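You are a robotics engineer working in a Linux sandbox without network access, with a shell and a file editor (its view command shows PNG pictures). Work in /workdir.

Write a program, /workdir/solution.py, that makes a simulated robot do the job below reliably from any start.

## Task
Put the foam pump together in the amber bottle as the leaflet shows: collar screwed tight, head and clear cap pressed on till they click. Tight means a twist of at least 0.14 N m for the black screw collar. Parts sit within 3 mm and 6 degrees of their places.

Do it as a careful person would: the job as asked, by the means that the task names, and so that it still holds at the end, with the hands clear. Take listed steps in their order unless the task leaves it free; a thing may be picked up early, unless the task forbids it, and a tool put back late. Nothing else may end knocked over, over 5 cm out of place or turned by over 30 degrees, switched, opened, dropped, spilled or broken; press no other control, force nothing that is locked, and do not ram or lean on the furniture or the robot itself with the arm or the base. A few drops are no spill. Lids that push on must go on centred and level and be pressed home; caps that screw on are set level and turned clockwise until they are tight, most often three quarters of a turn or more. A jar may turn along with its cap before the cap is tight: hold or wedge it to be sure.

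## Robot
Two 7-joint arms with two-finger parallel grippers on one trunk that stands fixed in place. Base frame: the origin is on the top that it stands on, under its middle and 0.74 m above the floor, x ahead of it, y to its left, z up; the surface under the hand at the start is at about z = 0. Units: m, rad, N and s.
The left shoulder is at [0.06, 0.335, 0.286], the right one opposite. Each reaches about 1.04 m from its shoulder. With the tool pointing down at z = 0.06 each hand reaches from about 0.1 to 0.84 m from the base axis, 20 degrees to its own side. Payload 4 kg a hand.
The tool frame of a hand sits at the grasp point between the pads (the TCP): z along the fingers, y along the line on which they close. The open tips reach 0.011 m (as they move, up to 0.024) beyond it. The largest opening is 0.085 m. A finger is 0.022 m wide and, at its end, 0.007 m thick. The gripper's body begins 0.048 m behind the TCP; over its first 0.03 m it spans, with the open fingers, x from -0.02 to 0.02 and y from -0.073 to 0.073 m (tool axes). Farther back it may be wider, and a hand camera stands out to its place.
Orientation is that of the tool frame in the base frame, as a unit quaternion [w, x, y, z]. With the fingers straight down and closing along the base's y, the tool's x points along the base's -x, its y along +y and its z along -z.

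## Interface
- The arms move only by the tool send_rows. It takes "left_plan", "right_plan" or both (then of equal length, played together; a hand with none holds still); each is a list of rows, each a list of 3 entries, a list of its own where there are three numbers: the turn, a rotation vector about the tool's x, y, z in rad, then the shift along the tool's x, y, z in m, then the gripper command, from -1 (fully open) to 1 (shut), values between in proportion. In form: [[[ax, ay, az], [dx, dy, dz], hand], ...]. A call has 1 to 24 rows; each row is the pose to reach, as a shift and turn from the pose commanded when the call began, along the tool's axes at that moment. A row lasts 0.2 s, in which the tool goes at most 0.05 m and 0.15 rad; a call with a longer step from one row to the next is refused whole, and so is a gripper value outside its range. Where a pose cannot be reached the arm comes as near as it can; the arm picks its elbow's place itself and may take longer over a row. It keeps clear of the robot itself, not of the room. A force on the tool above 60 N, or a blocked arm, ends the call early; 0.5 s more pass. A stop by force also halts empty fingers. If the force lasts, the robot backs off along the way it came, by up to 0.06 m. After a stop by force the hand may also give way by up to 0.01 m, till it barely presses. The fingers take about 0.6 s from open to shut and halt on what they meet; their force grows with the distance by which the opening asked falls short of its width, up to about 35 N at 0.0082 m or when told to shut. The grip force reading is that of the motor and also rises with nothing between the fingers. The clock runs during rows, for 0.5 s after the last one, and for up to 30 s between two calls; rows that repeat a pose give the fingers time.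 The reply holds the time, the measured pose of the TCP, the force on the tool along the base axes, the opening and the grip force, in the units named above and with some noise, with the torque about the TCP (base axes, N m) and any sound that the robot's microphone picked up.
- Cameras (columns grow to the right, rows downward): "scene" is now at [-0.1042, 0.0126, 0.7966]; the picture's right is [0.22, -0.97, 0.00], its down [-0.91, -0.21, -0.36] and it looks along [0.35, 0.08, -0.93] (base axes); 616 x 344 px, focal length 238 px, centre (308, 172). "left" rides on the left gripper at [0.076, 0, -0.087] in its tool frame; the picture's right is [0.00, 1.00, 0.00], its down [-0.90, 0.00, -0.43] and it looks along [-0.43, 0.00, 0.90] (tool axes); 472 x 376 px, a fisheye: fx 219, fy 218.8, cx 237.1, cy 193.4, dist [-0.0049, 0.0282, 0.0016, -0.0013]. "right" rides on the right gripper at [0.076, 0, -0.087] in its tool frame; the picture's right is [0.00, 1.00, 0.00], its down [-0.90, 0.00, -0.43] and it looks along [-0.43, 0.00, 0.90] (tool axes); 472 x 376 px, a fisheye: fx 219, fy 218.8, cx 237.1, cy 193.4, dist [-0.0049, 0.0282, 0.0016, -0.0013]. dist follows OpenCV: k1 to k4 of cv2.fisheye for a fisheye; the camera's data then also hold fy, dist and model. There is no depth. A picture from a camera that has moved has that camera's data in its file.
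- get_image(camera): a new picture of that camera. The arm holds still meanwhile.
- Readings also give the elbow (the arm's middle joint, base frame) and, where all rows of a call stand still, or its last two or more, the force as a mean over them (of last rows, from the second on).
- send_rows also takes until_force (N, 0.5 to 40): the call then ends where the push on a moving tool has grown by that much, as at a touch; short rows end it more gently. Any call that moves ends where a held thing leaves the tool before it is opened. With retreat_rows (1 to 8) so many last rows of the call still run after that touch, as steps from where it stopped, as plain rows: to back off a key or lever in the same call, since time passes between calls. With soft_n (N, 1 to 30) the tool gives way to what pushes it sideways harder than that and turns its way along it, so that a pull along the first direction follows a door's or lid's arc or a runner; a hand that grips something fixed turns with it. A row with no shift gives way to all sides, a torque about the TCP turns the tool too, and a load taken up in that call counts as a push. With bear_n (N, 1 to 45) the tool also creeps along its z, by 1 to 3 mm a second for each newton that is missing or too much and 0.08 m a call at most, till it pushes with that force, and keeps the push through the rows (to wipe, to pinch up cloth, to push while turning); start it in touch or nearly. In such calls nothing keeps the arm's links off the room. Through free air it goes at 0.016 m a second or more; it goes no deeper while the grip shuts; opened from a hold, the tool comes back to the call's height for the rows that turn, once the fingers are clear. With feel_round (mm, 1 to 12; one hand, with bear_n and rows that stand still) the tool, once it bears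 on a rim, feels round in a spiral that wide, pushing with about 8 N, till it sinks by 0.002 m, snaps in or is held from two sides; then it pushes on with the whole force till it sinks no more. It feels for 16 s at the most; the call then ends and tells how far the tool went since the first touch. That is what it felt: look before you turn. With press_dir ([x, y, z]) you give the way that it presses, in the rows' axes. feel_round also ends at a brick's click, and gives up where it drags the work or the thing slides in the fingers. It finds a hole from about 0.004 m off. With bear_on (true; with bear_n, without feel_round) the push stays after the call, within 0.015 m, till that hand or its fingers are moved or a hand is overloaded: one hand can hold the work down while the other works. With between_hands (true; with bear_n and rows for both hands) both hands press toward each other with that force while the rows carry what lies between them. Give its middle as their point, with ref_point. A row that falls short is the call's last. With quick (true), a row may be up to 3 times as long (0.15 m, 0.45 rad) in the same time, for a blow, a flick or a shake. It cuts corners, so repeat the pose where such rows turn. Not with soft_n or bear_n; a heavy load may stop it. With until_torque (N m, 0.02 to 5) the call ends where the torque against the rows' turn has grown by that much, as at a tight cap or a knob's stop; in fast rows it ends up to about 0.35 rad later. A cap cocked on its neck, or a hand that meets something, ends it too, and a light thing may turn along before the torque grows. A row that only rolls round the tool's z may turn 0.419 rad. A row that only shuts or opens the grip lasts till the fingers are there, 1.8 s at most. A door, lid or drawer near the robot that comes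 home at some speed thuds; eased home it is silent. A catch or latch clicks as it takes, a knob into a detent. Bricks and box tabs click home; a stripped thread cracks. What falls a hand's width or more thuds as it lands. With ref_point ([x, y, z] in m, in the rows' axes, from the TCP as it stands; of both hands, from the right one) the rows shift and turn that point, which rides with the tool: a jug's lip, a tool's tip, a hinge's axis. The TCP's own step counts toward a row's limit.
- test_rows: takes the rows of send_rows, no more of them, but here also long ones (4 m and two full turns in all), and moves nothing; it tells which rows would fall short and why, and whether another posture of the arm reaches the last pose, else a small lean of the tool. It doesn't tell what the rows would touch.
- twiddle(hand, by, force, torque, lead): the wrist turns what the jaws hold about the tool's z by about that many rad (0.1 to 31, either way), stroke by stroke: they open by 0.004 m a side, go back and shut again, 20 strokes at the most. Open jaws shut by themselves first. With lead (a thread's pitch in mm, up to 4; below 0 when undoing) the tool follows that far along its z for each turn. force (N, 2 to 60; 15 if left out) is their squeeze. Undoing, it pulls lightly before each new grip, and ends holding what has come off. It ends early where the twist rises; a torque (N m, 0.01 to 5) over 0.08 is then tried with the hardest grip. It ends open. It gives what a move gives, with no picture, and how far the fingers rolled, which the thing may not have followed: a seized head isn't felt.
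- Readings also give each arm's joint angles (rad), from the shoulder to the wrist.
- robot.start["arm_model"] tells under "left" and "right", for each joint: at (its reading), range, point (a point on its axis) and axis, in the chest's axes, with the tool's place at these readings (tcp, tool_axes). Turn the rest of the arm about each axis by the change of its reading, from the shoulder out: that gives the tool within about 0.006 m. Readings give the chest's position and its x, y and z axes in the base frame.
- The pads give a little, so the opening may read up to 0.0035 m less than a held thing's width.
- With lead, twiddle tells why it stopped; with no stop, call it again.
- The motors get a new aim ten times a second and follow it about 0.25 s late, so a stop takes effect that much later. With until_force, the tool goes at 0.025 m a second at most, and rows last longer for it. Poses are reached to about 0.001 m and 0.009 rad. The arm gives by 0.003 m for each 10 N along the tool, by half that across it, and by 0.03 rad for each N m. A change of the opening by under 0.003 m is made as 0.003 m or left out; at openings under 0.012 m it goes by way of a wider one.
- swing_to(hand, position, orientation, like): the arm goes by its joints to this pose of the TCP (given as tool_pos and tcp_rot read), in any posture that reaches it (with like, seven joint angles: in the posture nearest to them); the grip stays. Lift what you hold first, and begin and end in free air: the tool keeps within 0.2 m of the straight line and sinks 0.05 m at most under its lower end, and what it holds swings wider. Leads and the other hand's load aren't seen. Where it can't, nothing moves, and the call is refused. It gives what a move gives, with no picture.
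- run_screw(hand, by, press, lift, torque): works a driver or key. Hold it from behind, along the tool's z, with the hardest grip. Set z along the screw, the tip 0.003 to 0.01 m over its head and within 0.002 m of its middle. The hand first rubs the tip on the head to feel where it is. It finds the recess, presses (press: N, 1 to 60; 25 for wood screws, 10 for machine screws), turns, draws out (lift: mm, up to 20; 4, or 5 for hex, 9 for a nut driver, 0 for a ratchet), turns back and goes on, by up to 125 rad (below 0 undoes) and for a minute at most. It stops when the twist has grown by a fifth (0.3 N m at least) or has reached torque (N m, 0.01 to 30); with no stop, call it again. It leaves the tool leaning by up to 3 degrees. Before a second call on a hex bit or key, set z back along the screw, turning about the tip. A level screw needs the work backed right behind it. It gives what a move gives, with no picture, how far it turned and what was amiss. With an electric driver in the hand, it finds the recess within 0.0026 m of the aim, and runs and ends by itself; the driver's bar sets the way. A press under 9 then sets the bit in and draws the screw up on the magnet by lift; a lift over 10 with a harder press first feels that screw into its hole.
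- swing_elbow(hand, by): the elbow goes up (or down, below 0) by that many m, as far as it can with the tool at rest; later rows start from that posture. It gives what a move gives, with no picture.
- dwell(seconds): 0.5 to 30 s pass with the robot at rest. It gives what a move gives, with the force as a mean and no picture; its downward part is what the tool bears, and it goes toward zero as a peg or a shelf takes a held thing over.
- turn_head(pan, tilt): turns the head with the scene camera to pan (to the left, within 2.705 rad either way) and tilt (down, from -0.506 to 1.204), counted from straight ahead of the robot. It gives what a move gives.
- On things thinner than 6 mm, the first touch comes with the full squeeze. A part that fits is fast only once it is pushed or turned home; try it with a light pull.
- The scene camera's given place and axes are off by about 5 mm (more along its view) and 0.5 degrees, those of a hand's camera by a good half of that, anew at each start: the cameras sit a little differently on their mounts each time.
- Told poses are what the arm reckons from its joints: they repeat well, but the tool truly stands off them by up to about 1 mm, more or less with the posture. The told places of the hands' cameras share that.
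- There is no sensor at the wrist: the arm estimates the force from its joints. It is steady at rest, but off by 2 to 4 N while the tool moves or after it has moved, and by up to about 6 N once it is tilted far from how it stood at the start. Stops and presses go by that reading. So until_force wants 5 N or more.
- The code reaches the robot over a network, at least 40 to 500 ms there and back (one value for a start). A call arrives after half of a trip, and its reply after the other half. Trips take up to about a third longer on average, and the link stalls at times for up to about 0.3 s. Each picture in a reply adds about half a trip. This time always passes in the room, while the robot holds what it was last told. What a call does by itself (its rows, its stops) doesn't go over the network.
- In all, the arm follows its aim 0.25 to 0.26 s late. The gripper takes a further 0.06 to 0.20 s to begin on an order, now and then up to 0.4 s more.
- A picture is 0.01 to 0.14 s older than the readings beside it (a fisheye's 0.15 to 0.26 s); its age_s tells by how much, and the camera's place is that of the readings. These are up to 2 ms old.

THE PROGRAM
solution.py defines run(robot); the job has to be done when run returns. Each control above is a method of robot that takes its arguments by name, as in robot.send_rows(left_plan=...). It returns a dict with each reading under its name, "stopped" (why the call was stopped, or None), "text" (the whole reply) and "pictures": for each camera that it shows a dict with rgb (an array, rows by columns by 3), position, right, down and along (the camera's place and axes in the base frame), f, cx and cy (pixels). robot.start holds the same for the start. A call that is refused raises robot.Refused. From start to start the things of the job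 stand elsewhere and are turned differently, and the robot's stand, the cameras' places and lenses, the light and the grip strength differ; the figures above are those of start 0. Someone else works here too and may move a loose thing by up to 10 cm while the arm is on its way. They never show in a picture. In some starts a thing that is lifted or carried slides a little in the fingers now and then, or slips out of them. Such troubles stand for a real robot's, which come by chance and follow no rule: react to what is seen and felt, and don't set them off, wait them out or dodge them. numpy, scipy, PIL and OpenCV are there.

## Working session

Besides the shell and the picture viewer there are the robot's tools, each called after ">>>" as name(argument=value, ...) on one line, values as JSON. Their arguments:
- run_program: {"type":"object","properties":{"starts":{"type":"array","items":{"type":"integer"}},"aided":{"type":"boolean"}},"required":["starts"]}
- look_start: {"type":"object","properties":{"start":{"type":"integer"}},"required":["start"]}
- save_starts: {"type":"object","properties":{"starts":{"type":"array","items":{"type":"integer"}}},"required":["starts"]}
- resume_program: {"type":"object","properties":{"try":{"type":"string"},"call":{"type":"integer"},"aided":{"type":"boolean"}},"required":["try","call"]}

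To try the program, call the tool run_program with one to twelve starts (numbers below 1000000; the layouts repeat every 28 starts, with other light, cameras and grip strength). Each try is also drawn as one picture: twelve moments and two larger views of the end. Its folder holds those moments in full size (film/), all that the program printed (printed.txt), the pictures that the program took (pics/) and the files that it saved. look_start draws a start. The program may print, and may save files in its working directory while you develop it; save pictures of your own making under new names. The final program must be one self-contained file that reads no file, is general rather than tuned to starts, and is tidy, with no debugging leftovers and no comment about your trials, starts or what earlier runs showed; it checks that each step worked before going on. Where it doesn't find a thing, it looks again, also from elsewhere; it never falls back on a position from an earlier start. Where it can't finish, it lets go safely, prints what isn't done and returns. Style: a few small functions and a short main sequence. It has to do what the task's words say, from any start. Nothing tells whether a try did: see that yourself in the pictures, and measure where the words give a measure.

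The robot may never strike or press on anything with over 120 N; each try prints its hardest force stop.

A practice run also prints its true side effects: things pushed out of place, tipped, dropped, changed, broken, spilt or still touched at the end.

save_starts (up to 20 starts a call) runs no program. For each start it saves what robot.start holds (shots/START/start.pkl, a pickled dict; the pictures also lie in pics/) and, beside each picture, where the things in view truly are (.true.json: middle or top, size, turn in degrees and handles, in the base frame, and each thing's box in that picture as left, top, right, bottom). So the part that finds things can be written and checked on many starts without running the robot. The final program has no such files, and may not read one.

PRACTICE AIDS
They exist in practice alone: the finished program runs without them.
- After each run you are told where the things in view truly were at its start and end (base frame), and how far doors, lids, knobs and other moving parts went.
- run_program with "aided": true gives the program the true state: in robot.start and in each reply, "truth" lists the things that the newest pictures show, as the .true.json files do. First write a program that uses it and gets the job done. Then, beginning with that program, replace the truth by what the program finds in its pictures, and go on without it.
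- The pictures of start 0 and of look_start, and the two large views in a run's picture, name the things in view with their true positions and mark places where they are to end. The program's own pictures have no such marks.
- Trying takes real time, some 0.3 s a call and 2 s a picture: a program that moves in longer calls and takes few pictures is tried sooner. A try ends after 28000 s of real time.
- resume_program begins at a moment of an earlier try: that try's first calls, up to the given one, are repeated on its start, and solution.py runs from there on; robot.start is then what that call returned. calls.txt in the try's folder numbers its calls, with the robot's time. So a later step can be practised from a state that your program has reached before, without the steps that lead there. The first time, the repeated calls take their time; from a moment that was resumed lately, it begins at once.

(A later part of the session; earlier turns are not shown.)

```bash
cd /workdir; ls; ls runs dev src; wc -l src/*
```

```text
dev
pics
runs
shots
solution.py
src
start0
dev:
aid.py
aid0.py
base0.py
build.sh
cam.py
draw.py
exp1.py
exp2.py
exp3.py
exp4.py
exp5.py
exp6.py
exp7.py
exp8.py
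kin0.py
mock0.py
mont.py
plan0.py
plantest.py
sub.py
t.py
truth.py
util0.py

runs:
003_start5
004_start0
005_start0
006_start24
007_start24
008_start24
009_start24
010_start24
011_start24
012_start24
013_start24
014_start24
015_start24
016_start24
017_start24
018_start24
019_start24
020_start24
021_start24
022_start24
023_start24
024_start24
025_start24
026_start24
027_start10
027_start19
027_start26
027_start4
028_start24
029_start24
030_start1
030_start13
030_start21
030_start27

src:
a_geom.py
b_arm.py
c_parts.py
e_plan.py
f_bench.py
  114 src/a_geom.py
  216 src/b_arm.py
   72 src/c_parts.py
   80 src/e_plan.py
  169 src/f_bench.py
  651 total
```

```bash
cd /workdir; cat src/a_geom.py src/b_arm.py
```

```text
"""Put the foam pump together in the amber bottle.

Every part is found in the pictures by fitting its shape, taken with a grasp that both its present
place and the bottle allow, felt into its seat and checked there before the next one is fetched.
"""
import itertools
from dataclasses import dataclass

import cv2
import numpy as np
from scipy.spatial.distance import cdist
from scipy.spatial.transform import Rotation

MM = 0.001
X, Y, Z = np.eye(3)
TOOL_DOWN = np.diag([-1.0, 1, -1, 1])
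inv, norm = np.linalg.inv, np.linalg.norm
random = np.random.default_rng(0)


class Trouble(Exception):
    """A step did not go as planned."""


# ---------------------------------------------------------------- poses and solids

def unit(v):
    return v / norm(v, axis=-1, keepdims=True)


def around(count):
    return np.arange(count) * 2 * np.pi / count


def heading(angle):
    return np.stack([np.cos(angle), np.sin(angle), 0 * angle], -1)


def pose(position=(0, 0, 0), axes=np.eye(3)):
    out = np.zeros(np.broadcast_shapes(np.shape(position)[:-1], np.shape(axes)[:-2]) + (4, 4))
    out[..., :3, :3], out[..., :3, 3], out[..., 3, 3] = axes, position, 1
    return out


def spin(axis, angle):
    cross, angle = np.cross(np.eye(3), axis), np.asarray(angle, float)[..., None, None]
    return np.eye(3) + np.sin(angle) * cross + (1 - np.cos(angle)) * (cross @ cross)


def turn(axis, angle):
    return pose(axes=spin(axis, angle))


def lifted(frame, height):
    return pose(np.multiply.outer(height, Z)) @ frame


def carry(frame, points):
    """Points, or balls (x, y, z, radius), taken out of a frame or of a stack of frames."""
    xyz = points[:, :3] @ np.swapaxes(frame[..., :3, :3], -1, -2) + frame[..., None, :3, 3]
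    return np.concatenate([xyz, np.broadcast_to(points[:, 3:], xyz.shape[:-1] + (points.shape[1] - 3,))], -1)


def rod(start, end, radius):
    along = np.subtract(end, start, dtype=float)
    side = unit(np.cross(along, X if abs(along[0]) < 0.9 * norm(along) else Y))
    axes = np.column_stack([np.cross(side, unit(along)), side, unit(along)])
    return pose(start + along / 2, axes), np.array([radius, np.inf, norm(along) / 2])


def block(frame, size):
    return frame, np.array(size) / 2


def lathed(*sections, at=(0, 0)):
    """Rods on one upright axis from (bottom, top, diameter) in millimetres."""
    return [rod(MM * np.r_[at, low], MM * np.r_[at, high], MM * width / 2) for low, high, width in sections]


def moved(frame, solids):
    return [(frame @ own, half) for own, half in solids]


def distance(points, solids):
    """Signed distance from each point to the nearest of the solids."""
    flat, best = np.ascontiguousarray(points.reshape(-1, 3).T), np.ones(points.shape[:-1]).ravel()
    for frame, half in solids:
        x, y, z = np.abs(frame[:3, :3].T @ flat - (frame[:3, 3] @ frame[:3, :3])[:, None])
        x, y, z = (np.sqrt(x * x + y * y) - half[0], -1.0, z - half[2]) if np.isinf(half[1]) else (x - half[0], y - half[1], z - half[2])
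        outside = np.sqrt(np.maximum(x, 0) ** 2 + np.maximum(y, 0) ** 2 + np.maximum(z, 0) ** 2)
        best = np.minimum(best, np.where(outside > 0, outside, np.maximum(np.maximum(x, y), z)))
    return best.reshape(points.shape[:-1])


def gap(balls, solids):
    return (distance(balls[..., :3], solids) - balls[..., 3]).min(-1)


def apart(balls, others):
    a, b = balls[..., :3], others[..., :3]
    square = (a * a).sum(-1)[..., None] + (b * b).sum(-1)[..., None, :] - 2 * a @ np.swapaxes(b, -1, -2)
    return (np.sqrt(np.abs(square)) - balls[..., 3:] - others[..., None, :, 3]).min((-1, -2))


def nearby(solids, point, reach):
    return [solid for solid in solids if distance(point, [solid]) < reach]


def balls_of(solids):
    """A chain of balls along each rod, wide enough to cover it."""
    chains = [carry(frame, np.array([[0, 0, z, half[0]] for z in np.linspace(-half[2], half[2], 2 + int(half[2] / 0.01))]))
              for frame, half in solids]
    return np.vstack(chains + [np.zeros((0, 4))])


# ---------------------------------------------------------------- the robot

OPEN = 0.085
CAMERA_PLACE = np.array([0.076, 0, -0.087])
TABLE = [block(pose([0, 0, -0.5]), [4, 4, 1])]
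MAST = [rod([0, 0, 0], [0, 0, 0.09], 0.052), block(pose([-0.018, 0, 0.095]), [0.182, 0.056, 0.022]),
        rod([-0.02, 0, 0.1], [-0.16, 0, 0.75], 0.028), rod([-0.12, 0, 0.68], [-0.12, 0, 0.92], 0.1)]
ARM_BASES = [rod([0.06, y, 0], [0.06, y, 0.24], 0.05) for y in (-0.335, 0.335)]


def tip_reach(width):
    """How far the finger tips stand beyond the tool point at this opening."""
    return np.sqrt(0.057 ** 2 - (width / 2 - 0.005) ** 2) - 0.0325


def hand_balls(width):
    tip, face, share = tip_reach(width), width / 2, width / OPEN
    root, knuckle = np.array([face + 0.021, tip - 0.052]), np.array([0.051 + 0.012 * share, -0.068 - 0.02 * share])
    side = [(x, face + 0.007, tip - z, 0.007) for x in (-0.005, 0.005) for z in (0.012, 0.022, 0.032)]
    side += [(x, face + 0.0035, tip - 0.0035, 0.004) for x in (-0.008, 0.008)]
    side += [(x, face + 0.012, tip - 0.045, 0.012) for x in (-0.006, 0.006)]
    side += [(x, *(root + s * (knuckle - root)), 0.013) for x in (-0.007, 0.007) for s in (0, 0.5, 1)]
    side += [(0, 0.02, -0.069, 0.021), (0, 0.012, -0.098, 0.032), (0.058, 0.026, -0.158, 0.027)]
    body = [(0, 0, -z, 0.041) for z in (0.12, 0.16, 0.2)] + [(0.082, 0, -0.103, 0.022), (-0.042, 0, -0.107, 0.025)]
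    return np.vstack([side, np.multiply(side, [1, -1, 1, 1]), body])


def hand_points(width):
    """The hand's balls together with the sharp borders of its pads."""
    tip, face = tip_reach(width), width / 2
    pad = [(x, face + y, tip, 0) for x in np.linspace(-0.011, 0.011, 5) for y in (0, 0.007)]
    pad += [(x, face, tip - z, 0) for x in (-0.011, 0.011) for z in np.linspace(0.004, 0.028, 7)]
    return np.vstack([hand_balls(width), pad, np.multiply(pad, [1, -1, 1, 1])])


class Chain:
    """Kinematics of one arm, for many postures at once."""

    def __init__(self, start, side):
        model = start["arm_model"][side]
        frame, self.points, self.axes = pose(start["chest position"]), [], []
        for point, axis, angle in zip(np.array(model["point"]), unit(np.array(model["axis"])), model["at"]):
            self.points.append(carry(frame, point[None])[0])
            self.axes.append(frame[:3, :3] @ axis)
            frame = frame @ pose(point) @ turn(axis, -angle) @ pose(-point)
        self.tool = frame @ pose(model["tcp"], Rotation.from_matrix(np.transpose(model["tool_axes"])).as_matrix())
        self.low, self.high = np.transpose(model["range"])

    def forward(self, q):
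        """Tool poses, joint places and joint axes."""
        axes, origin, joints, pivots = np.eye(3)[None], np.zeros((len(q), 3)), [], []
        for point, axis, angle in zip(self.points, self.axes, q.T):
            joints.append(axes @ point + origin)
            axes = axes @ spin(axis, angle)
            pivots.append(axes @ axis)
            origin = joints[-1] - axes @ point
        return pose(origin, axes) @ self.tool, np.stack(joints, 1), np.stack(pivots, 1)

    def follow(self, q, target):
        """Bring each posture to the tool pose; also tell which of them get there."""
        for _ in range(5):
            tool, joints, pivots = self.forward(q)
            twist = Rotation.from_matrix(target[:3, :3] @ np.swapaxes(tool[:, :3, :3], 1, 2)).as_rotvec()
            miss = np.hstack([target[:3, 3] - tool[:, :3, 3], 0.3 * twist])
            if np.abs(miss).max() < 1e-4:
                break
            rates = np.concatenate([np.cross(pivots, tool[:, None, :3, 3] - joints), 0.3 * pivots], 2)
            step = rates @ np.linalg.solve(np.swapaxes(rates, 1, 2) @ rates + 1e-5 * np.eye(6), miss[..., None])
            q = q + np.clip(step[..., 0], -0.4, 0.4)
        return q, norm(miss, axis=1) < 5e-4

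    def slack(self, q):
        return np.minimum(q - self.low, self.high - q).min(-1)

    def within(self, q):
        return np.clip(q, self.low + 0.1, self.high - 0.1)

    def postures(self, target):
        """Postures that put the tool at the pose, with the elbow swung out in steps."""
        shoulder = self.points[1]
        upper, fore, hand = np.diff([shoulder[2], self.points[3][2], self.points[5][2], self.tool[2, 3]])
        wrist = target[:3, 3] - hand * target[:3, 2] - shoulder
        cosine = (wrist @ wrist - upper ** 2 - fore ** 2) / (2 * upper * fore)
        if not -0.86 < cosine < 0.99:
            return np.zeros((0, 7))
        bend, line = np.arccos(cosine), unit(wrist)
        lean = np.arctan2(fore * np.sin(bend), upper + fore * cosine)
        hinge = spin(line, np.linspace(-1.75, 1.75, 15)) @ unit(np.cross(Z, line))
        along = np.cos(lean) * line + np.sin(lean) * np.cross(line, hinge)
        first = np.stack([np.cross(hinge, along), hinge, along], 2)
        last = np.swapaxes(first @ spin(Y, bend), 1, 2) @ target[:3, :3] @ self.tool[:3, :3].T
        ends = [(e, e * [1, -1, 1] + [np.pi, 0, np.pi]) for e in map(euler_angles, (first, last))]
        q = np.vstack([np.column_stack([a, np.full(len(a), bend), b]) for a, b in itertools.product(*ends)])
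        q, there = self.follow(q * np.sign(np.sum(self.axes, 1)), target)
        q = (q + np.pi) % (2 * np.pi) - np.pi
        return q[there & (self.slack(q) > 0.03)]


def euler_angles(axes):
    """Turns about z, y and z that give these axes."""
    return np.column_stack([np.arctan2(axes[:, 1, 2], axes[:, 0, 2]), np.arccos(np.clip(axes[:, 2, 2], -1, 1)),
                            np.arctan2(axes[:, 2, 1], -axes[:, 2, 0])])


def link_balls(tool, joints):
    """Balls along the upper arm, forearm and wrist; the first is the shoulder."""
    links = [(joints[:, 1], joints[:, 3], np.linspace(0, 1, 7)), (joints[:, 3], joints[:, 5], np.linspace(0.17, 1, 6)),
             (joints[:, 5], tool[:, :3, 3], (0.12, 0.24))]
    centres = np.stack([a + s * (b - a) for a, b, steps in links for s in steps], 1)
    radii = MM * np.array([60, 49, 48, 48, 48, 52, 60, 50, 46, 43, 43, 47, 51, 47, 43])
    return np.dstack([centres, np.broadcast_to(radii, centres.shape[:2])])


def route(chain, start, goal, clearance, margin):
    """Postures to pass between two postures, from two random trees that grow until they meet."""
    ends = np.array([start, goal])
    room = clearance(ends) - 0.002

    def passable(a, b, count):
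        q = np.linspace(a, b, count).reshape(-1, 7)
        need = np.minimum(margin, (room + 0.03 * norm(q[:, None, :6] - ends[:, :6], axis=2)).min(1))
        return (clearance(q) >= need).reshape(count, -1).all(0)

    def joined(a, b):
        return all(passable(a, b, 2 + int(np.abs(b - a).max() / step))[0] for step in (0.3, 0.04))

    trees = [[[start]], [[goal]]]
    for _ in range(25):
        tips = [np.array([path[-1] for path in tree]) for tree in trees]
        spans = cdist(*tips) * random.uniform(1, 1.5, (len(tips[0]), len(tips[1])))
        for i, j in zip(*np.unravel_index(np.argsort(spans, None)[:6], spans.shape)):
            if joined(tips[0][i], tips[1][j]):
                path = trees[0][i] + trees[1][j][::-1]
                short = [0]
                while short[-1] < len(path) - 1:
                    short.append(next(k for k in range(len(path) - 1, 0, -1) if k == short[-1] + 1 or joined(path[short[-1]], path[k])))
                return [path[k] for k in short[1:]]
        for tree, own in zip(trees, tips):
            aims = chain.within(start + random.random((30, 1)) * (goal - start) + 0.7 * random.standard_normal((30, 7)))
            nearest = cdist(aims, own).argmin(1)
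            steps = own[nearest] + 0.6 * unit(aims - own[nearest])
            good = passable(own[nearest], steps, 10) & (chain.slack(steps) > 0.05)
            tree += [tree[i] + [step] for i, step in zip(nearest[good], steps[good])]
    return None


class Arm:
    """One arm: its readings, the pose it was last told and its basic moves."""

    def __init__(self, robot, side):
        self.robot, self.side, self.chain = robot, side, Chain(robot.start, side)
        self.load, self.opening, self.sounds = [], OPEN, ""
        self.camera_shift = np.zeros(3)
        self.read(robot.start)

    def read(self, reply, aim=None):
        self.q = np.array(reply[self.side + "_joint angles"])
        axes = Rotation.from_quat(np.roll(reply[self.side + "_tcp_rot"], -1)).as_matrix()
        self.tool = pose(reply[self.side + "_tool_pos"], axes)
        self.width, self.force = reply[self.side + "_grip_width"], np.array(reply[self.side + "_contact_force"])
        self.aim = self.tool if aim is None else aim
        self.reply = reply

    def balls(self):
        tool, joints, _ = self.chain.forward(self.q[None])
        return np.vstack([link_balls(tool, joints)[0], carry(self.tool, self.hand())])

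    def hand(self):
        return np.vstack([hand_balls(self.width), balls_of(self.load)])

    def clearance(self, q, solids, other, hand):
        """Least distance in each posture to the things, the other arm and the robot's own body."""
        tool, joints, _ = self.chain.forward(q)
        links, hands = link_balls(tool, joints), carry(tool, hand)
        outer = np.concatenate([links[:, 7:], hands], 1)
        arms = np.min([gap(links[:, 1:], solids + MAST), gap(links[:, 7:], ARM_BASES), apart(outer[:, 4:], links[:, :3]),
                       apart(np.concatenate([links[:, :7], outer], 1), other)], 0)
        return np.minimum(arms - 0.005, gap(hands, solids + MAST + ARM_BASES))

    def swing(self, q):
        """Go by the joints, in halves where the tool would stray far from the straight line."""
        tools = self.chain.forward(np.linspace(self.q, q, 15))[0]
        line = tools[:, :3, 3]
        if norm(line - np.linspace(line[0], line[-1], 15), axis=1).max() > 0.1 or line[:, 2].min() < line[[0, -1], 2].min() - 0.03:
            self.swing((self.q + q) / 2)
            return self.swing(q)
        quaternion = np.roll(Rotation.from_matrix(tools[-1, :3, :3]).as_quat(), 1)
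        try:
            reply = self.robot.swing_to(hand=self.side, position=line[-1].tolist(), orientation=quaternion.tolist(), like=q.tolist())
        except self.robot.Refused as refusal:
            raise Trouble(f"the {self.side} arm refused a swing: {refusal}")
        self.read(reply, None if reply["stopped"] else tools[-1])
        if reply["stopped"]:
            raise Trouble(f"the {self.side} arm was stopped: {reply['stopped']}")

    def move(self, target, step=0.02, touch=None):
        """Go straight to a pose; with touch, only until the push has grown by so much. Tell whether it got there."""
        start, change = self.aim, inv(self.aim) @ target
        twist, way = Rotation.from_matrix(change[:3, :3]).as_rotvec(), change[:3, 3]
        count = int(np.clip(max(norm(way) / step, norm(twist) / 0.1) + 1, 1, 24))
        grip = float(np.clip(1 - 2 * self.opening / OPEN, -1, 1))
        rows = [[(twist * s).tolist(), (way * s).tolist(), grip] for s in np.arange(1, count + 1) / count]
        reply = self.robot.send_rows(**{self.side + "_plan": rows}, **({"until_force": touch} if touch else {}))
        self.read(reply, target)
        if reply["stopped"]:
            share = np.clip((inv(start) @ self.tool)[:3, 3] @ way / (way @ way + 1e-12), 0, 1)
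            self.aim = start @ pose(share * way, Rotation.from_rotvec(share * twist).as_matrix())
        if norm(self.aim[:3, 3] - self.tool[:3, 3]) > (0.02 if touch else 0.004):
            self.aim = self.tool
        return self.aim is target

    def grip(self, opening):
        self.opening = float(np.clip(opening, 0, OPEN))
        self.move(self.aim)
```

```bash
cd /workdir; cat src/c_parts.py src/e_plan.py
```

```text
# ---------------------------------------------------------------- the things of the job

@dataclass(frozen=True)
class Band:
    """A stretch of a part's axis that may be gripped, and the width there; a ring's wall lies off the axis."""
    low: float
    high: float
    width: float
    off: float = 0.0


@dataclass(eq=False)
class Thing:
    """Shape and handling data; a thing's frame is at its foot, with z up as it sits in the bottle."""
    name: str
    solids: list
    colour: str
    bands: tuple = ()
    seat: float = 0.0         # height of its foot when it rests in its place
    drop: float = 0.0         # how far above its seat it may be let go
    rest: float = 90.0        # tilt of its axis in degrees when it lies on its side

    @property
    def height(self):
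        return top_of(self.solids)


def top_of(solids):
    return max(frame[2, 3] + half[2] for frame, half in solids if frame[2, 2] > 0.5)


def bands(*rows):
    return tuple(Band(*MM * np.array(row)) for row in rows)


SPOUT = rod([0, 0, 0.024], [0.019, 0, 0.024], 0.004)
BOTTLE = Thing("amber bottle", lathed((0, 88, 56), (88, 113, 41), (112, 113, 36)), "amber", bands((15, 80, 56)))
SEAL = Thing("neck seal", lathed((0, 6, 34), (6, 9, 40), (8, 9, 28.5)), "red", bands((6, 9, 10, 14.6)), 0.107)
BARREL = Thing("pump barrel", lathed((0, 53, 6), (53, 81, 16), (81, 118, 28), (106, 109.5, 39), (117, 118, 23)), "white",
               bands((106, 109.5, 39), (109.5, 118, 28.5), (88, 106, 28)), 0.010, drop=0.012, rest=81)
SPRING = Thing("pump spring", lathed((0, 52, 10)), "steel", bands((20, 52, 10)), 0.066, drop=0.03)
PISTON = Thing("teal piston", lathed((0, 14, 22), (14, 52, 13.8), (51, 52, 10.5)), "teal", bands((14, 52, 13.8)), 0.108, rest=96)
COLLAR = Thing("black screw collar", lathed((0, 27, 47.5), (27, 33, 43), (33, 37, 24), (36, 37, 15)), "black", bands((4, 27, 47)), 0.1075)
GAUZE = Thing("yellow gauze insert", lathed((0, 20, 9)), "yellow", bands((0, 20, 9)), 0.150, drop=0.003)
HEAD = Thing("white pump head", lathed((0, 14, 20), (14, 30, 24)) + [SPOUT], "white", bands((14, 30, 24), (0, 14, 20)), 0.150)
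CAP = Thing("clear dust cap", lathed((0, 53, 47)), "clear", bands((20, 53, 47)), 0.128)
PARTS = [SEAL, BARREL, SPRING, PISTON, COLLAR, GAUZE, HEAD, CAP]

STATIONS = {SEAL: (-105, -40, 21), SPRING: (-35, -40, 9), GAUZE: (35, -40, 21), HEAD: (105, -40, 9),
            PISTON: (-105, 40, 9), COLLAR: (-35, 40, 9), CAP: (35, 40, 9), BARREL: (105, 40, 13)}
PEGS = {SEAL: [(9, 21, 35), (21, 26.5, 26)], SPRING: [(9, 27, 20)], GAUZE: [(9, 31, 19)], HEAD: [(9, 19, 12)],
        PISTON: [(9, 19, 10)], COLLAR: [(9, 17, 30)], CAP: [(9, 17, 30)], BARREL: [(9, 93, 36)]}
BOARD = Thing("pump drying board", [block(pose([0, 0, 0.0045]), [0.28, 0.15, 0.009])]
              + [solid for part, peg in PEGS.items() for solid in lathed(*peg, at=STATIONS[part][:2])], "wood")
CARD = pose([0, -0.0965, 0]) @ turn(X, np.radians(-27))
LEAFLET = Thing("leaflet", [block(CARD @ pose([0, 0.001, 0.1485]), [0.42, 0.002, 0.297])], "paper")
EASEL = [block(CARD @ pose([0, 0.005, 0.1485]), [0.43, 0.016, 0.3]), block(pose([0, 0.03, 0.06]), [0.42, 0.13, 0.12]),
         block(pose([0, 0.04, 0.1]), [0.42, 0.075, 0.2])]


def lowest(part, axes):
    """Height of a part's lowest point over its frame's origin when it is turned like that."""
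    ups = [(axes @ frame[:3, 2:], half) for frame, half in part.solids]
    return np.min([up[..., 2, 1] - np.abs(up[..., 2, 0]) * half[2] - np.sqrt(np.abs(1 - up[..., 2, 0] ** 2)) * half[0] for up, half in ups], 0)


def lying(part):
    """A part's pose when it rests on its side at the origin with its top toward x."""
    frame = turn(Y, np.radians(part.rest))
    return pose(-frame[:3, 2] * part.height / 2 * [1, 1, 0] - lowest(part, (frame @ turn(Z, np.pi / 2))[:3, :3]) * Z) @ frame


# ---------------------------------------------------------------- planning grasps

@dataclass
class Grasp:
    tool: np.ndarray          # the tool's pose in the part's frame
    width: float
    opening: float
    cost: float


def holds(band, tilt):
    """Tool poses at this tilt from a part's axis that hold the band, and what each lacks of a perfect hold."""
    heights = [band.low + 0.0102] if band.off else np.arange(band.low - 0.006, band.high + 0.008, 0.002)
    backs = np.arange(0, 0.011, 0.002) * np.sign(np.sin(tilt)) if abs(np.sin(tilt)) > 0.1 else [0]
    tools = pose([(-back, band.off, height) for back in backs for height in heights])
    tools = tools @ turn(Y, -tilt) @ TOOL_DOWN @ pose([0, 0, 0.01 - tip_reach(band.width)])
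    x, _, z = np.moveaxis(carry(inv(tools), np.outer(np.linspace(band.low, band.high, 15), Z)), -1, 0)
    behind = tip_reach(band.width) - z
    inside = np.min([0.011 - np.abs(x), behind, 0.037 - behind], 0)
    depth, length = inside.max(-1), (inside > 0).mean(-1) * (band.high - band.low)
    lack = 2 * np.maximum(0, 1 - depth / 0.008) + np.maximum(0, 1 - length / 0.014)
    good = (depth > 0.0025) & (length > min(0.005, 0.8 * (band.high - band.low)))
    return tools[good], lack[good]


def release_height(part, width, tools, below):
    """How far above its seat the part has to be let go for the fingers to clear what is below."""
    fingers = np.vstack([hand_points(width), hand_points(width + 0.008)])
    heights = np.r_[np.arange(0, part.drop + MM / 2, MM), np.inf]
    clear = [gap(carry(lifted(tools, part.seat + h), fingers), below) > (-MM if part is SEAL else 1.5 * MM) for h in heights[:-1]]
    return heights[np.argmax(clear + [np.full(np.shape(clear[0]), True)], 0)]


def approach(tool):
    return pose(0.05 * unit(Z - tool[..., :3, 2])) @ tool


def best_grasp(part, band, place, options, costs, solids):
    """The cheapest of some like tool poses, if any fits, counting also how narrowly the hand gets there."""
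    own = [] if band.off else moved(place, part.solids)
    wider = [(frame, half) for frame, half in own if half[0] > band.width / 2 + MM or abs(frame[:3, 2] @ place[:3, 2]) < 0.5]
    tools, least = place @ options, (0.5 if band.off else 1.2) * MM
    shut = gap(carry(tools, hand_points(band.width)), solids + wider)
    order = np.argsort(costs + 100 * np.maximum(0, 0.005 - shut) + 100 * (shut < least))[:4]
    order, found = order[shut[order] > least], []
    for play in ((0.005,) if band.off else (0.009, 0.006, 0.004)) if len(order) else ():
        opening = band.width + 2 * play
        way = np.linspace(tools[order], approach(tools[order]), 5)
        room = np.minimum(gap(carry(way, hand_points(opening)), solids + own).min(0), shut[order])
        total = costs[order] + 100 * np.maximum(0, 0.005 - room) + 20 * np.maximum(0, 0.012 - room) + 40 * (0.009 - play)
        found += [Grasp(options[i], band.width, opening, cost) for i, cost, fits in zip(order, total, room > least) if fits]
        if room[0] > 0.005:
            break
    return sorted(found, key=lambda grasp: grasp.cost)[:1]


def grasps(part, place, solids, below=None):
    """Grasps of a part where it lies, cheapest first; with below, only such as can also put it into the bottle."""
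    solids = nearby(solids + MAST + ARM_BASES, place[:3, 3], 0.3)
    kinds, found, drops = [], [], {}
    for band in part.bands:
        for tilt in [0] if band.off else np.radians(np.arange(-165, 181, 15)):
            tools, lack = holds(band, tilt)
            for azimuth in np.arctan2(place[2, 1], place[2, 0]) + around(24) if len(tools) else []:
                up = (place @ turn(Z, azimuth) @ tools[0])[2, :3]
                if up[2] < 0.01 and abs(up[1]) < 0.4:
                    awkward = 0.8 * (1 + up[2]) + 0.25 * abs(tilt) + 1.5 * max(0, -up[0]) + 2 * abs(up[1])
                    kinds.append((band, tilt, turn(Z, azimuth) @ tools, lack + awkward))
    for band, tilt, options, costs in sorted(kinds, key=lambda kind: kind[3].min()):
        found.sort(key=lambda grasp: -grasp.cost)
        while found and found[-1].cost < costs.min() + 0.3:
            yield found.pop()
        if (band, tilt) not in drops:
            drops[band, tilt] = 0 if below is None else release_height(part, band.width, options, below)
        costs = costs + 30 * drops[band, tilt]
        if costs.min() < np.inf:
            found += best_grasp(part, band, place, options[costs < np.inf], costs[costs < np.inf], solids)
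    yield from sorted(found, key=lambda grasp: grasp.cost)
```

```bash
cd /workdir; cat src/f_bench.py; cat dev/aid.py dev/exp7.py dev/build.sh
```

```text
# ---------------------------------------------------------------- the two arms in the room

def best_of(options, count):
    """The cheapest of the first few options that exist; an option begins with its cost."""
    return min(itertools.islice(filter(None, options), count), key=lambda option: option[0], default=None)


class Bench:
    """The arms, what is known of the room and the things, and moves that keep clear of them."""

    def __init__(self, robot):
        self.robot, self.arms = robot, [Arm(robot, "left"), Arm(robot, "right")]
        self.room, self.table = list(TABLE), None
        self.places, self.built, self.parking = {}, [], {}

    def other(self, arm):
        return self.arms[arm is self.arms[0]]

    def stack(self):
        """The bottle and the parts put in so far, in the bottle's frame."""
        return BOTTLE.solids + [solid for part in self.built for solid in moved(pose(part.seat * Z), part.solids)]

    def solids(self, *without):
        shapes = {BOTTLE: self.stack(), LEAFLET: EASEL}
        return self.room + [solid for thing, place in self.places.items() if thing not in without
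                            for solid in moved(place, shapes.get(thing, thing.solids))]

    def reach(self, arm, tools, solids, other=None):
        """Cost and posture for the first of some tool poses, such that the rest follow from it by short moves."""
        first = q = arm.chain.postures(tools[0])
        if not len(first):
            return None
        other = self.parked_balls(self.other(arm)) if other is None else other
        bulk, room, slack = hand_balls(0.05), np.ones(len(q)), np.ones(len(q))
        for tool in tools:
            q, there = arm.chain.follow(q, tool)
            room = np.minimum(room, np.where(there, arm.clearance(q, solids, other, bulk[bulk[:, 3] > 0.02]), -1))
            slack = np.minimum(slack, arm.chain.slack(q))
            good = (room > 0.003) & (slack > 0.04)
            first, q, room, slack = first[good], q[good], room[good], slack[good]
            if not len(q):
                return None
        travel = norm((first - arm.q) * [1, 1.3, 1, 1, 0.8, 1, 0.3], axis=1)
        cost = 0.12 * travel + 25 * np.maximum(0, 0.04 - room) + 3 * np.maximum(0, 0.3 - slack)
        return cost.min(), first[cost.argmin()]

    def go(self, arm, q):
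        solids, other, hand = self.solids(), self.other(arm).balls(), arm.hand()
        for margin in (0.025, 0.018, 0.012, 0.008):
            path = route(arm.chain, arm.q, q, lambda postures: arm.clearance(postures, solids, other, hand), margin)
            if path:
                for posture in path:
                    arm.swing(posture)
                return
        raise Trouble(f"no free way for the {arm.side} arm")

    def choose_parking(self, arm, work):
        """A roomy, compact posture away from the work, and not far from the way the arm stands."""
        q = arm.chain.within(arm.q + random.standard_normal((5000, 7)) * [0.9, 0.5, 0.8, 0.5, 0.5, 0.5, 0])
        tool, joints, _ = arm.chain.forward(q)
        balls = np.concatenate([link_balls(tool, joints), tool[:, None, :, 3] * [1, 1, 1, 0.05]], 1)
        span = norm(balls[..., :2] - arm.chain.points[0][:2], axis=2).max(1)
        fit = (span < 0.42) & (balls[..., 2].min(1) > 0.22) & (balls[..., 2].max(1) < 0.9)
        q, balls = q[fit], balls[fit]
        room = arm.clearance(q, self.solids(), self.other(arm).balls(), hand_balls(OPEN))
        away = np.minimum(distance(balls[..., :3], [rod(work, work + 0.6 * Z, 0)]), 0.5)
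        self.parking[arm] = q[np.argmax(away.mean(1) + away[:, 4:].min(1) + 10 * np.minimum(room, 0.04) - 0.05 * norm(q - arm.q, axis=1))]

    def parked_balls(self, arm):
        tool, joints, _ = arm.chain.forward(self.parking[arm][None])
        return np.vstack([link_balls(tool, joints)[0], carry(tool[0], hand_balls(OPEN))])

    def park(self, arm):
        if np.abs(arm.q - self.parking[arm]).max() > 0.2:
            self.go(arm, self.parking[arm])

    def send(self, arm, q):
        """Bring one arm to a posture with the other out of its way."""
        self.park(self.other(arm))
        self.go(arm, q)

    def viewpoints(self, arm, point, span, leans=(0, 0.3, 0.6)):
        """Postures from which the hand's camera sees a point from about that far away, past the fingers."""
        solids, hand = self.solids(), arm.hand()
        for lean in leans:
            frames = [turn(Z, side) @ turn(Y, lean) @ turn(Z, roll) @ TOOL_DOWN for side in around(8 if lean else 1) for roll in around(6)]
            for frame in random.permutation(frames):
                tool = pose(point) @ frame @ pose(-span * unit(np.array([-0.1, 0, 1])) - CAMERA_PLACE)
                found = gap(carry(tool, hand), solids + MAST + ARM_BASES) > 0.02 and self.reach(arm, [tool], solids)
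                yield found and (found[0] + lean, found[1], arm)

    def plan_pick(self, arm, part, grasp):
        tool = self.places[part] @ grasp.tool
        return self.reach(arm, [approach(tool), tool, lifted(tool, self.lift(part))], self.solids(part))

    def lift(self, part):
        """How far a part has to rise to come free of what it stands on or in."""
        balls, heights = carry(self.places[part], balls_of(part.solids)), np.arange(0.04, 0.14, 0.01)
        free = gap(carry(pose(np.outer(heights, Z)), balls), self.solids(part)) > 0.005
        return heights[np.argmax(free)]

    def plan_put(self, arm, part, grasp, count=24):
        """Cost, posture and the part's pose at its seat."""
        solids, hand = self.solids(part, BOTTLE), hand_balls(grasp.width + 0.008)
        rise = self.hover_height(part)

        def option(yaw):
            seat = lifted(self.places[BOTTLE], part.seat) @ turn(Z, yaw)
            tools = lifted(seat @ grasp.tool, np.array([rise, 0.0, 0.05]))
            found = gap(carry(tools, hand), solids + MAST + ARM_BASES).min() > 0.008 and self.reach(arm, tools, solids)
            return found and (*found, seat)
        return best_of(map(option, around(24)[np.arange(24) * 7 % 24]), count)

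    def hover_height(self, part):
        """How far above its seat a part is well clear of the bottle and what sticks out of it."""
        return top_of(self.stack()) + 0.02 - part.seat

    def plan_direct(self, part):
        """Cost, arm, grasp and posture for taking a part so that it can go straight into the bottle."""
        puts = {}

        def option(grasp, arm):
            pick, key = self.plan_pick(arm, part, grasp), (arm, *np.round(grasp.tool[2, :3], 2))
            if pick and key not in puts:
                puts[key] = self.plan_put(arm, part, grasp, 3)
            return pick and puts[key] and (grasp.cost + pick[0] + puts[key][0], arm, grasp, pick[1])
        choices = grasps(part, self.places[part], self.solids(part), self.stack())
        return best_of((option(grasp, arm) for grasp in choices for arm in self.arms), 8)

    def free_spots(self, part):
        """Free places on the table, best first: roomy, near the bottle and not too near an arm's base."""
        grid = np.stack(np.meshgrid(np.arange(0.1, 0.6, 0.025), np.arange(-0.6, 0.5, 0.025), [0.012]), -1).reshape(-1, 3)
        things = self.solids(part)[1:] + MAST + ARM_BASES
        room = np.minimum(distance(grid[:, None] + np.outer([0, 0.08], Z), things).min(1), -distance(grid, [self.table]))
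        spans = np.array([norm((grid - arm.chain.points[0])[:, :2], axis=1) for arm in self.arms])
        cost = 20 * np.maximum(0, 0.11 - room) + norm(grid - self.places[BOTTLE][:3, 3], axis=1)
        cost += 10 * np.maximum(0, np.abs(spans - 0.46) - 0.17).sum(0) + random.uniform(0, 0.1, len(grid))
        order = np.argsort(cost)
        return grid[order[room[order] > 0.05]][:5] * [1, 1, 0]

    def plan_set_down(self, arm, part, grasp, standing):
        """Cost, posture and the part's pose for setting it on the table, on its foot or else on its side."""
        solids = self.solids(part)
        hand = np.vstack([hand_points(grasp.width), hand_points(grasp.width + 0.012)])

        def option(spot, yaw, rest):
            place = pose(spot) @ turn(Z, yaw) @ rest
            tools = lifted(place @ grasp.tool, np.array([0.05, 0.001]))
            clear = gap(carry(tools, hand), solids + MAST + ARM_BASES).min() > 0.5 * MM
            found = clear and self.reach(arm, tools, solids)
            return found and (*found, place)
        roll = np.arctan2(grasp.tool[0, 1], grasp.tool[1, 1])
        rests = [np.eye(4)] if standing else [lying(part) @ turn(Z, roll + flip) for flip in (0, np.pi)]
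        rests = [rest for rest in rests if (rest @ grasp.tool)[2, 2] < -0.2]
        return best_of(itertools.starmap(option, itertools.product(self.free_spots(part), around(12), rests)), 6)

    def plan_shift(self, part, standing):
        """Cost, arm, grasp and posture for taking a part so that it can be set down in a better way."""
        puts = {}

        def option(grasp, arm):
            pick, key = self.plan_pick(arm, part, grasp), (arm, *np.round(grasp.tool[2], 3))
            if pick and key not in puts:
                puts[key] = self.plan_set_down(arm, part, grasp, standing)
            return pick and puts[key] and (grasp.cost + pick[0] + puts[key][0], arm, grasp, pick[1])
        choices = grasps(part, self.places[part], self.solids(part))
        return best_of((option(grasp, arm) for grasp in choices for arm in self.arms), 4)


# ---- dev aids
NAMES = {t.name: t for t in PARTS + [BOTTLE, BOARD, LEAFLET]}
def true_pose(t, head=None):
    thing = NAMES[t['name']]; c = np.array(t['centre']); yaw = np.radians(t['yaw']); tilt = np.radians(t['tilt'])
    if thing in (BOARD, LEAFLET, BOTTLE): return pose(c * [1, 1, 0]) @ turn(Z, yaw)
    if t['tilt'] < 3: F = turn(Z, yaw)
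    elif t['tilt'] > 170: F = turn(Z, yaw) @ turn(X, np.pi)
    elif thing is HEAD:
        h = yaw - np.pi / 2 if head is None else head
        F = turn(Z, h) @ turn(Y, tilt) @ turn(Z, np.sign(np.sin(yaw - h)) * np.radians(66))
    else: F = turn(Z, 0. if head is None else head) @ turn(Y, tilt)
    return pose(c) @ F @ pose(-thing.height / 2 * Z)
def true_room(bench, board):
    B = abs(board[1, 0]) < 0.9
    bench.table = block(turn(Z, np.pi / 4) @ pose([0.126, -0.211, 0]) if B else pose([0.336, 0.2, 0]), [0.8, 1.22, 1])
    frame, half = bench.table
    for axis, sign in itertools.product((0, 1), (1, -1)):
        out = frame[:3, axis] * sign; edge = frame[:3, 3] @ out + half[axis]
        if min(edge - b[0][:3, 3] @ out for b in ARM_BASES) > 0.15:
            F = turn(Z, np.arctan2(out[1], out[0]))
            bench.room += [s for s in [block(F @ pose([edge + 0.5, 0, 0]), [1, 6, 6]), block(F @ pose([edge + 0.3, 0, 1.645]), [1, 6, 2])] if min(gap(a.balls(), [s]) for a in bench.arms) > -0.025]
def true_bench(robot, truth, heads={}):
    bench = Bench(robot)
    for t in truth: bench.places[NAMES[t['name']]] = true_pose(t, heads.get(t['name']))
    if BOARD not in bench.places:
        s, g = bench.places[SEAL], bench.places[SPRING]
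        bench.places[BOARD] = pose((s @ [0.105, 0.04, 0, 1])[:3] * [1, 1, 0], s[:3, :3])
    for part in (SEAL, SPRING, GAUZE):
        bench.places.setdefault(part, bench.places[BOARD] @ pose(MM * np.array(STATIONS[part])))
    true_room(bench, bench.places[BOARD])
    work = (bench.places[BOARD][:3, 3] + bench.places[BOTTLE][:3, 3]) / 2
    for arm in bench.arms: bench.choose_parking(arm, work)
    return bench
def said(rep):
    print('   TEXT:', ' | '.join(l for l in rep['text'].split('\n') if not l.startswith(('left_', 'right_', 'chest', 'head'))), {k: v for k, v in rep.items() if not k.startswith(('left_', 'right_', 'chest', 'head', 'text', 'pictures', 'truth', 't', 'stopped'))})
_swing = Arm.swing
def logged_swing(self, q):
    q0 = self.q
    try: _swing(self, q)
    except Trouble:
        tl = self.chain.forward(np.array([q0, q]))[0]
        print('FAILED swing', self.side, np.round(q0, 2), np.round(q, 2), np.round(tl[:, :3, 3], 3)); raise
    if np.abs(self.q - q).max() > 0.1 or VERBOSE: print('swing', self.side, np.round(q0, 2), np.round(q, 2), 'got', np.round(self.q - q, 2), np.round(self.tool[:3, 3], 3), self.reply['t'])
Arm.swing = logged_swing
VERBOSE = False

import pickle
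VERBOSE = True
def tell(robot, tag, cam='scene', names=('white pump head', 'teal piston', 'clear dust cap', 'yellow gauze insert', 'amber bottle')):
    print(tag, [(t['name'].split()[-1], t['centre'], t['yaw'], t['tilt']) for t in robot.get_image(camera=cam)['truth'] if t['name'] in names])
def st(a, tag): print(tag, np.round(a.tool[:3, 3], 4), a.force, a.width, a.reply['stopped']); said(a.reply)
def run(robot):
    truth = robot.get_image(camera='scene')['truth']
    robot.start.update({k: v for k, v in pickle.load(open('/workdir/shots/24/start.pkl', 'rb')).items() if k in ('arm_model', 'chest position')})
    truth = [t for t in truth if t['name'] in ('amber bottle', 'white pump head', 'clear dust cap', 'leaflet', 'pump drying board')]
    b = true_bench(robot, truth, {'white pump head': np.radians(129)})
    for p in (SEAL, SPRING, GAUZE): del b.places[p]
    b.places[BOTTLE] = pose([0.199, 0.167, 0])
    b.built = PARTS[:6]
    for a in b.arms: a.opening = a.width
    b.park(b.arms[1])
    c, arm, g, q = b.plan_direct(HEAD); print(arm.side, c, g)
    arm.grip(g.opening); b.send(arm, q); tell(robot, 'hover', arm.side)
    T = b.places[HEAD] @ g.tool
    print(arm.move(T, 0.01, 8)); st(arm, 'at'); tell(robot, 'at', arm.side)
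    arm.grip(g.width - 0.003); st(arm, 'grip'); tell(robot, 'grip', arm.side)
    arm.move(lifted(T, 0.05)); st(arm, 'lift'); tell(robot, 'lift', arm.side)
    arm.load = moved(inv(g.tool), HEAD.solids); del b.places[HEAD]
    c, q, seat = b.plan_put(arm, HEAD, g)
    b.send(arm, q); tell(robot, 'over', arm.side)
    print(arm.move(lifted(seat @ g.tool, -0.012), 0.002, 6)); st(arm, 'down'); print('foot', (arm.tool @ inv(g.tool))[:3, 3]); tell(robot, 'down', arm.side)
    arm.grip(g.opening); arm.move(lifted(arm.aim, 0.05)); tell(robot, 'released', arm.side); tell(robot, 'released')
#!/bin/bash
# usage: dev/build.sh [extra files appended]
cd /workdir && cat src/[a-z]_*.py "$@" > solution.py
```

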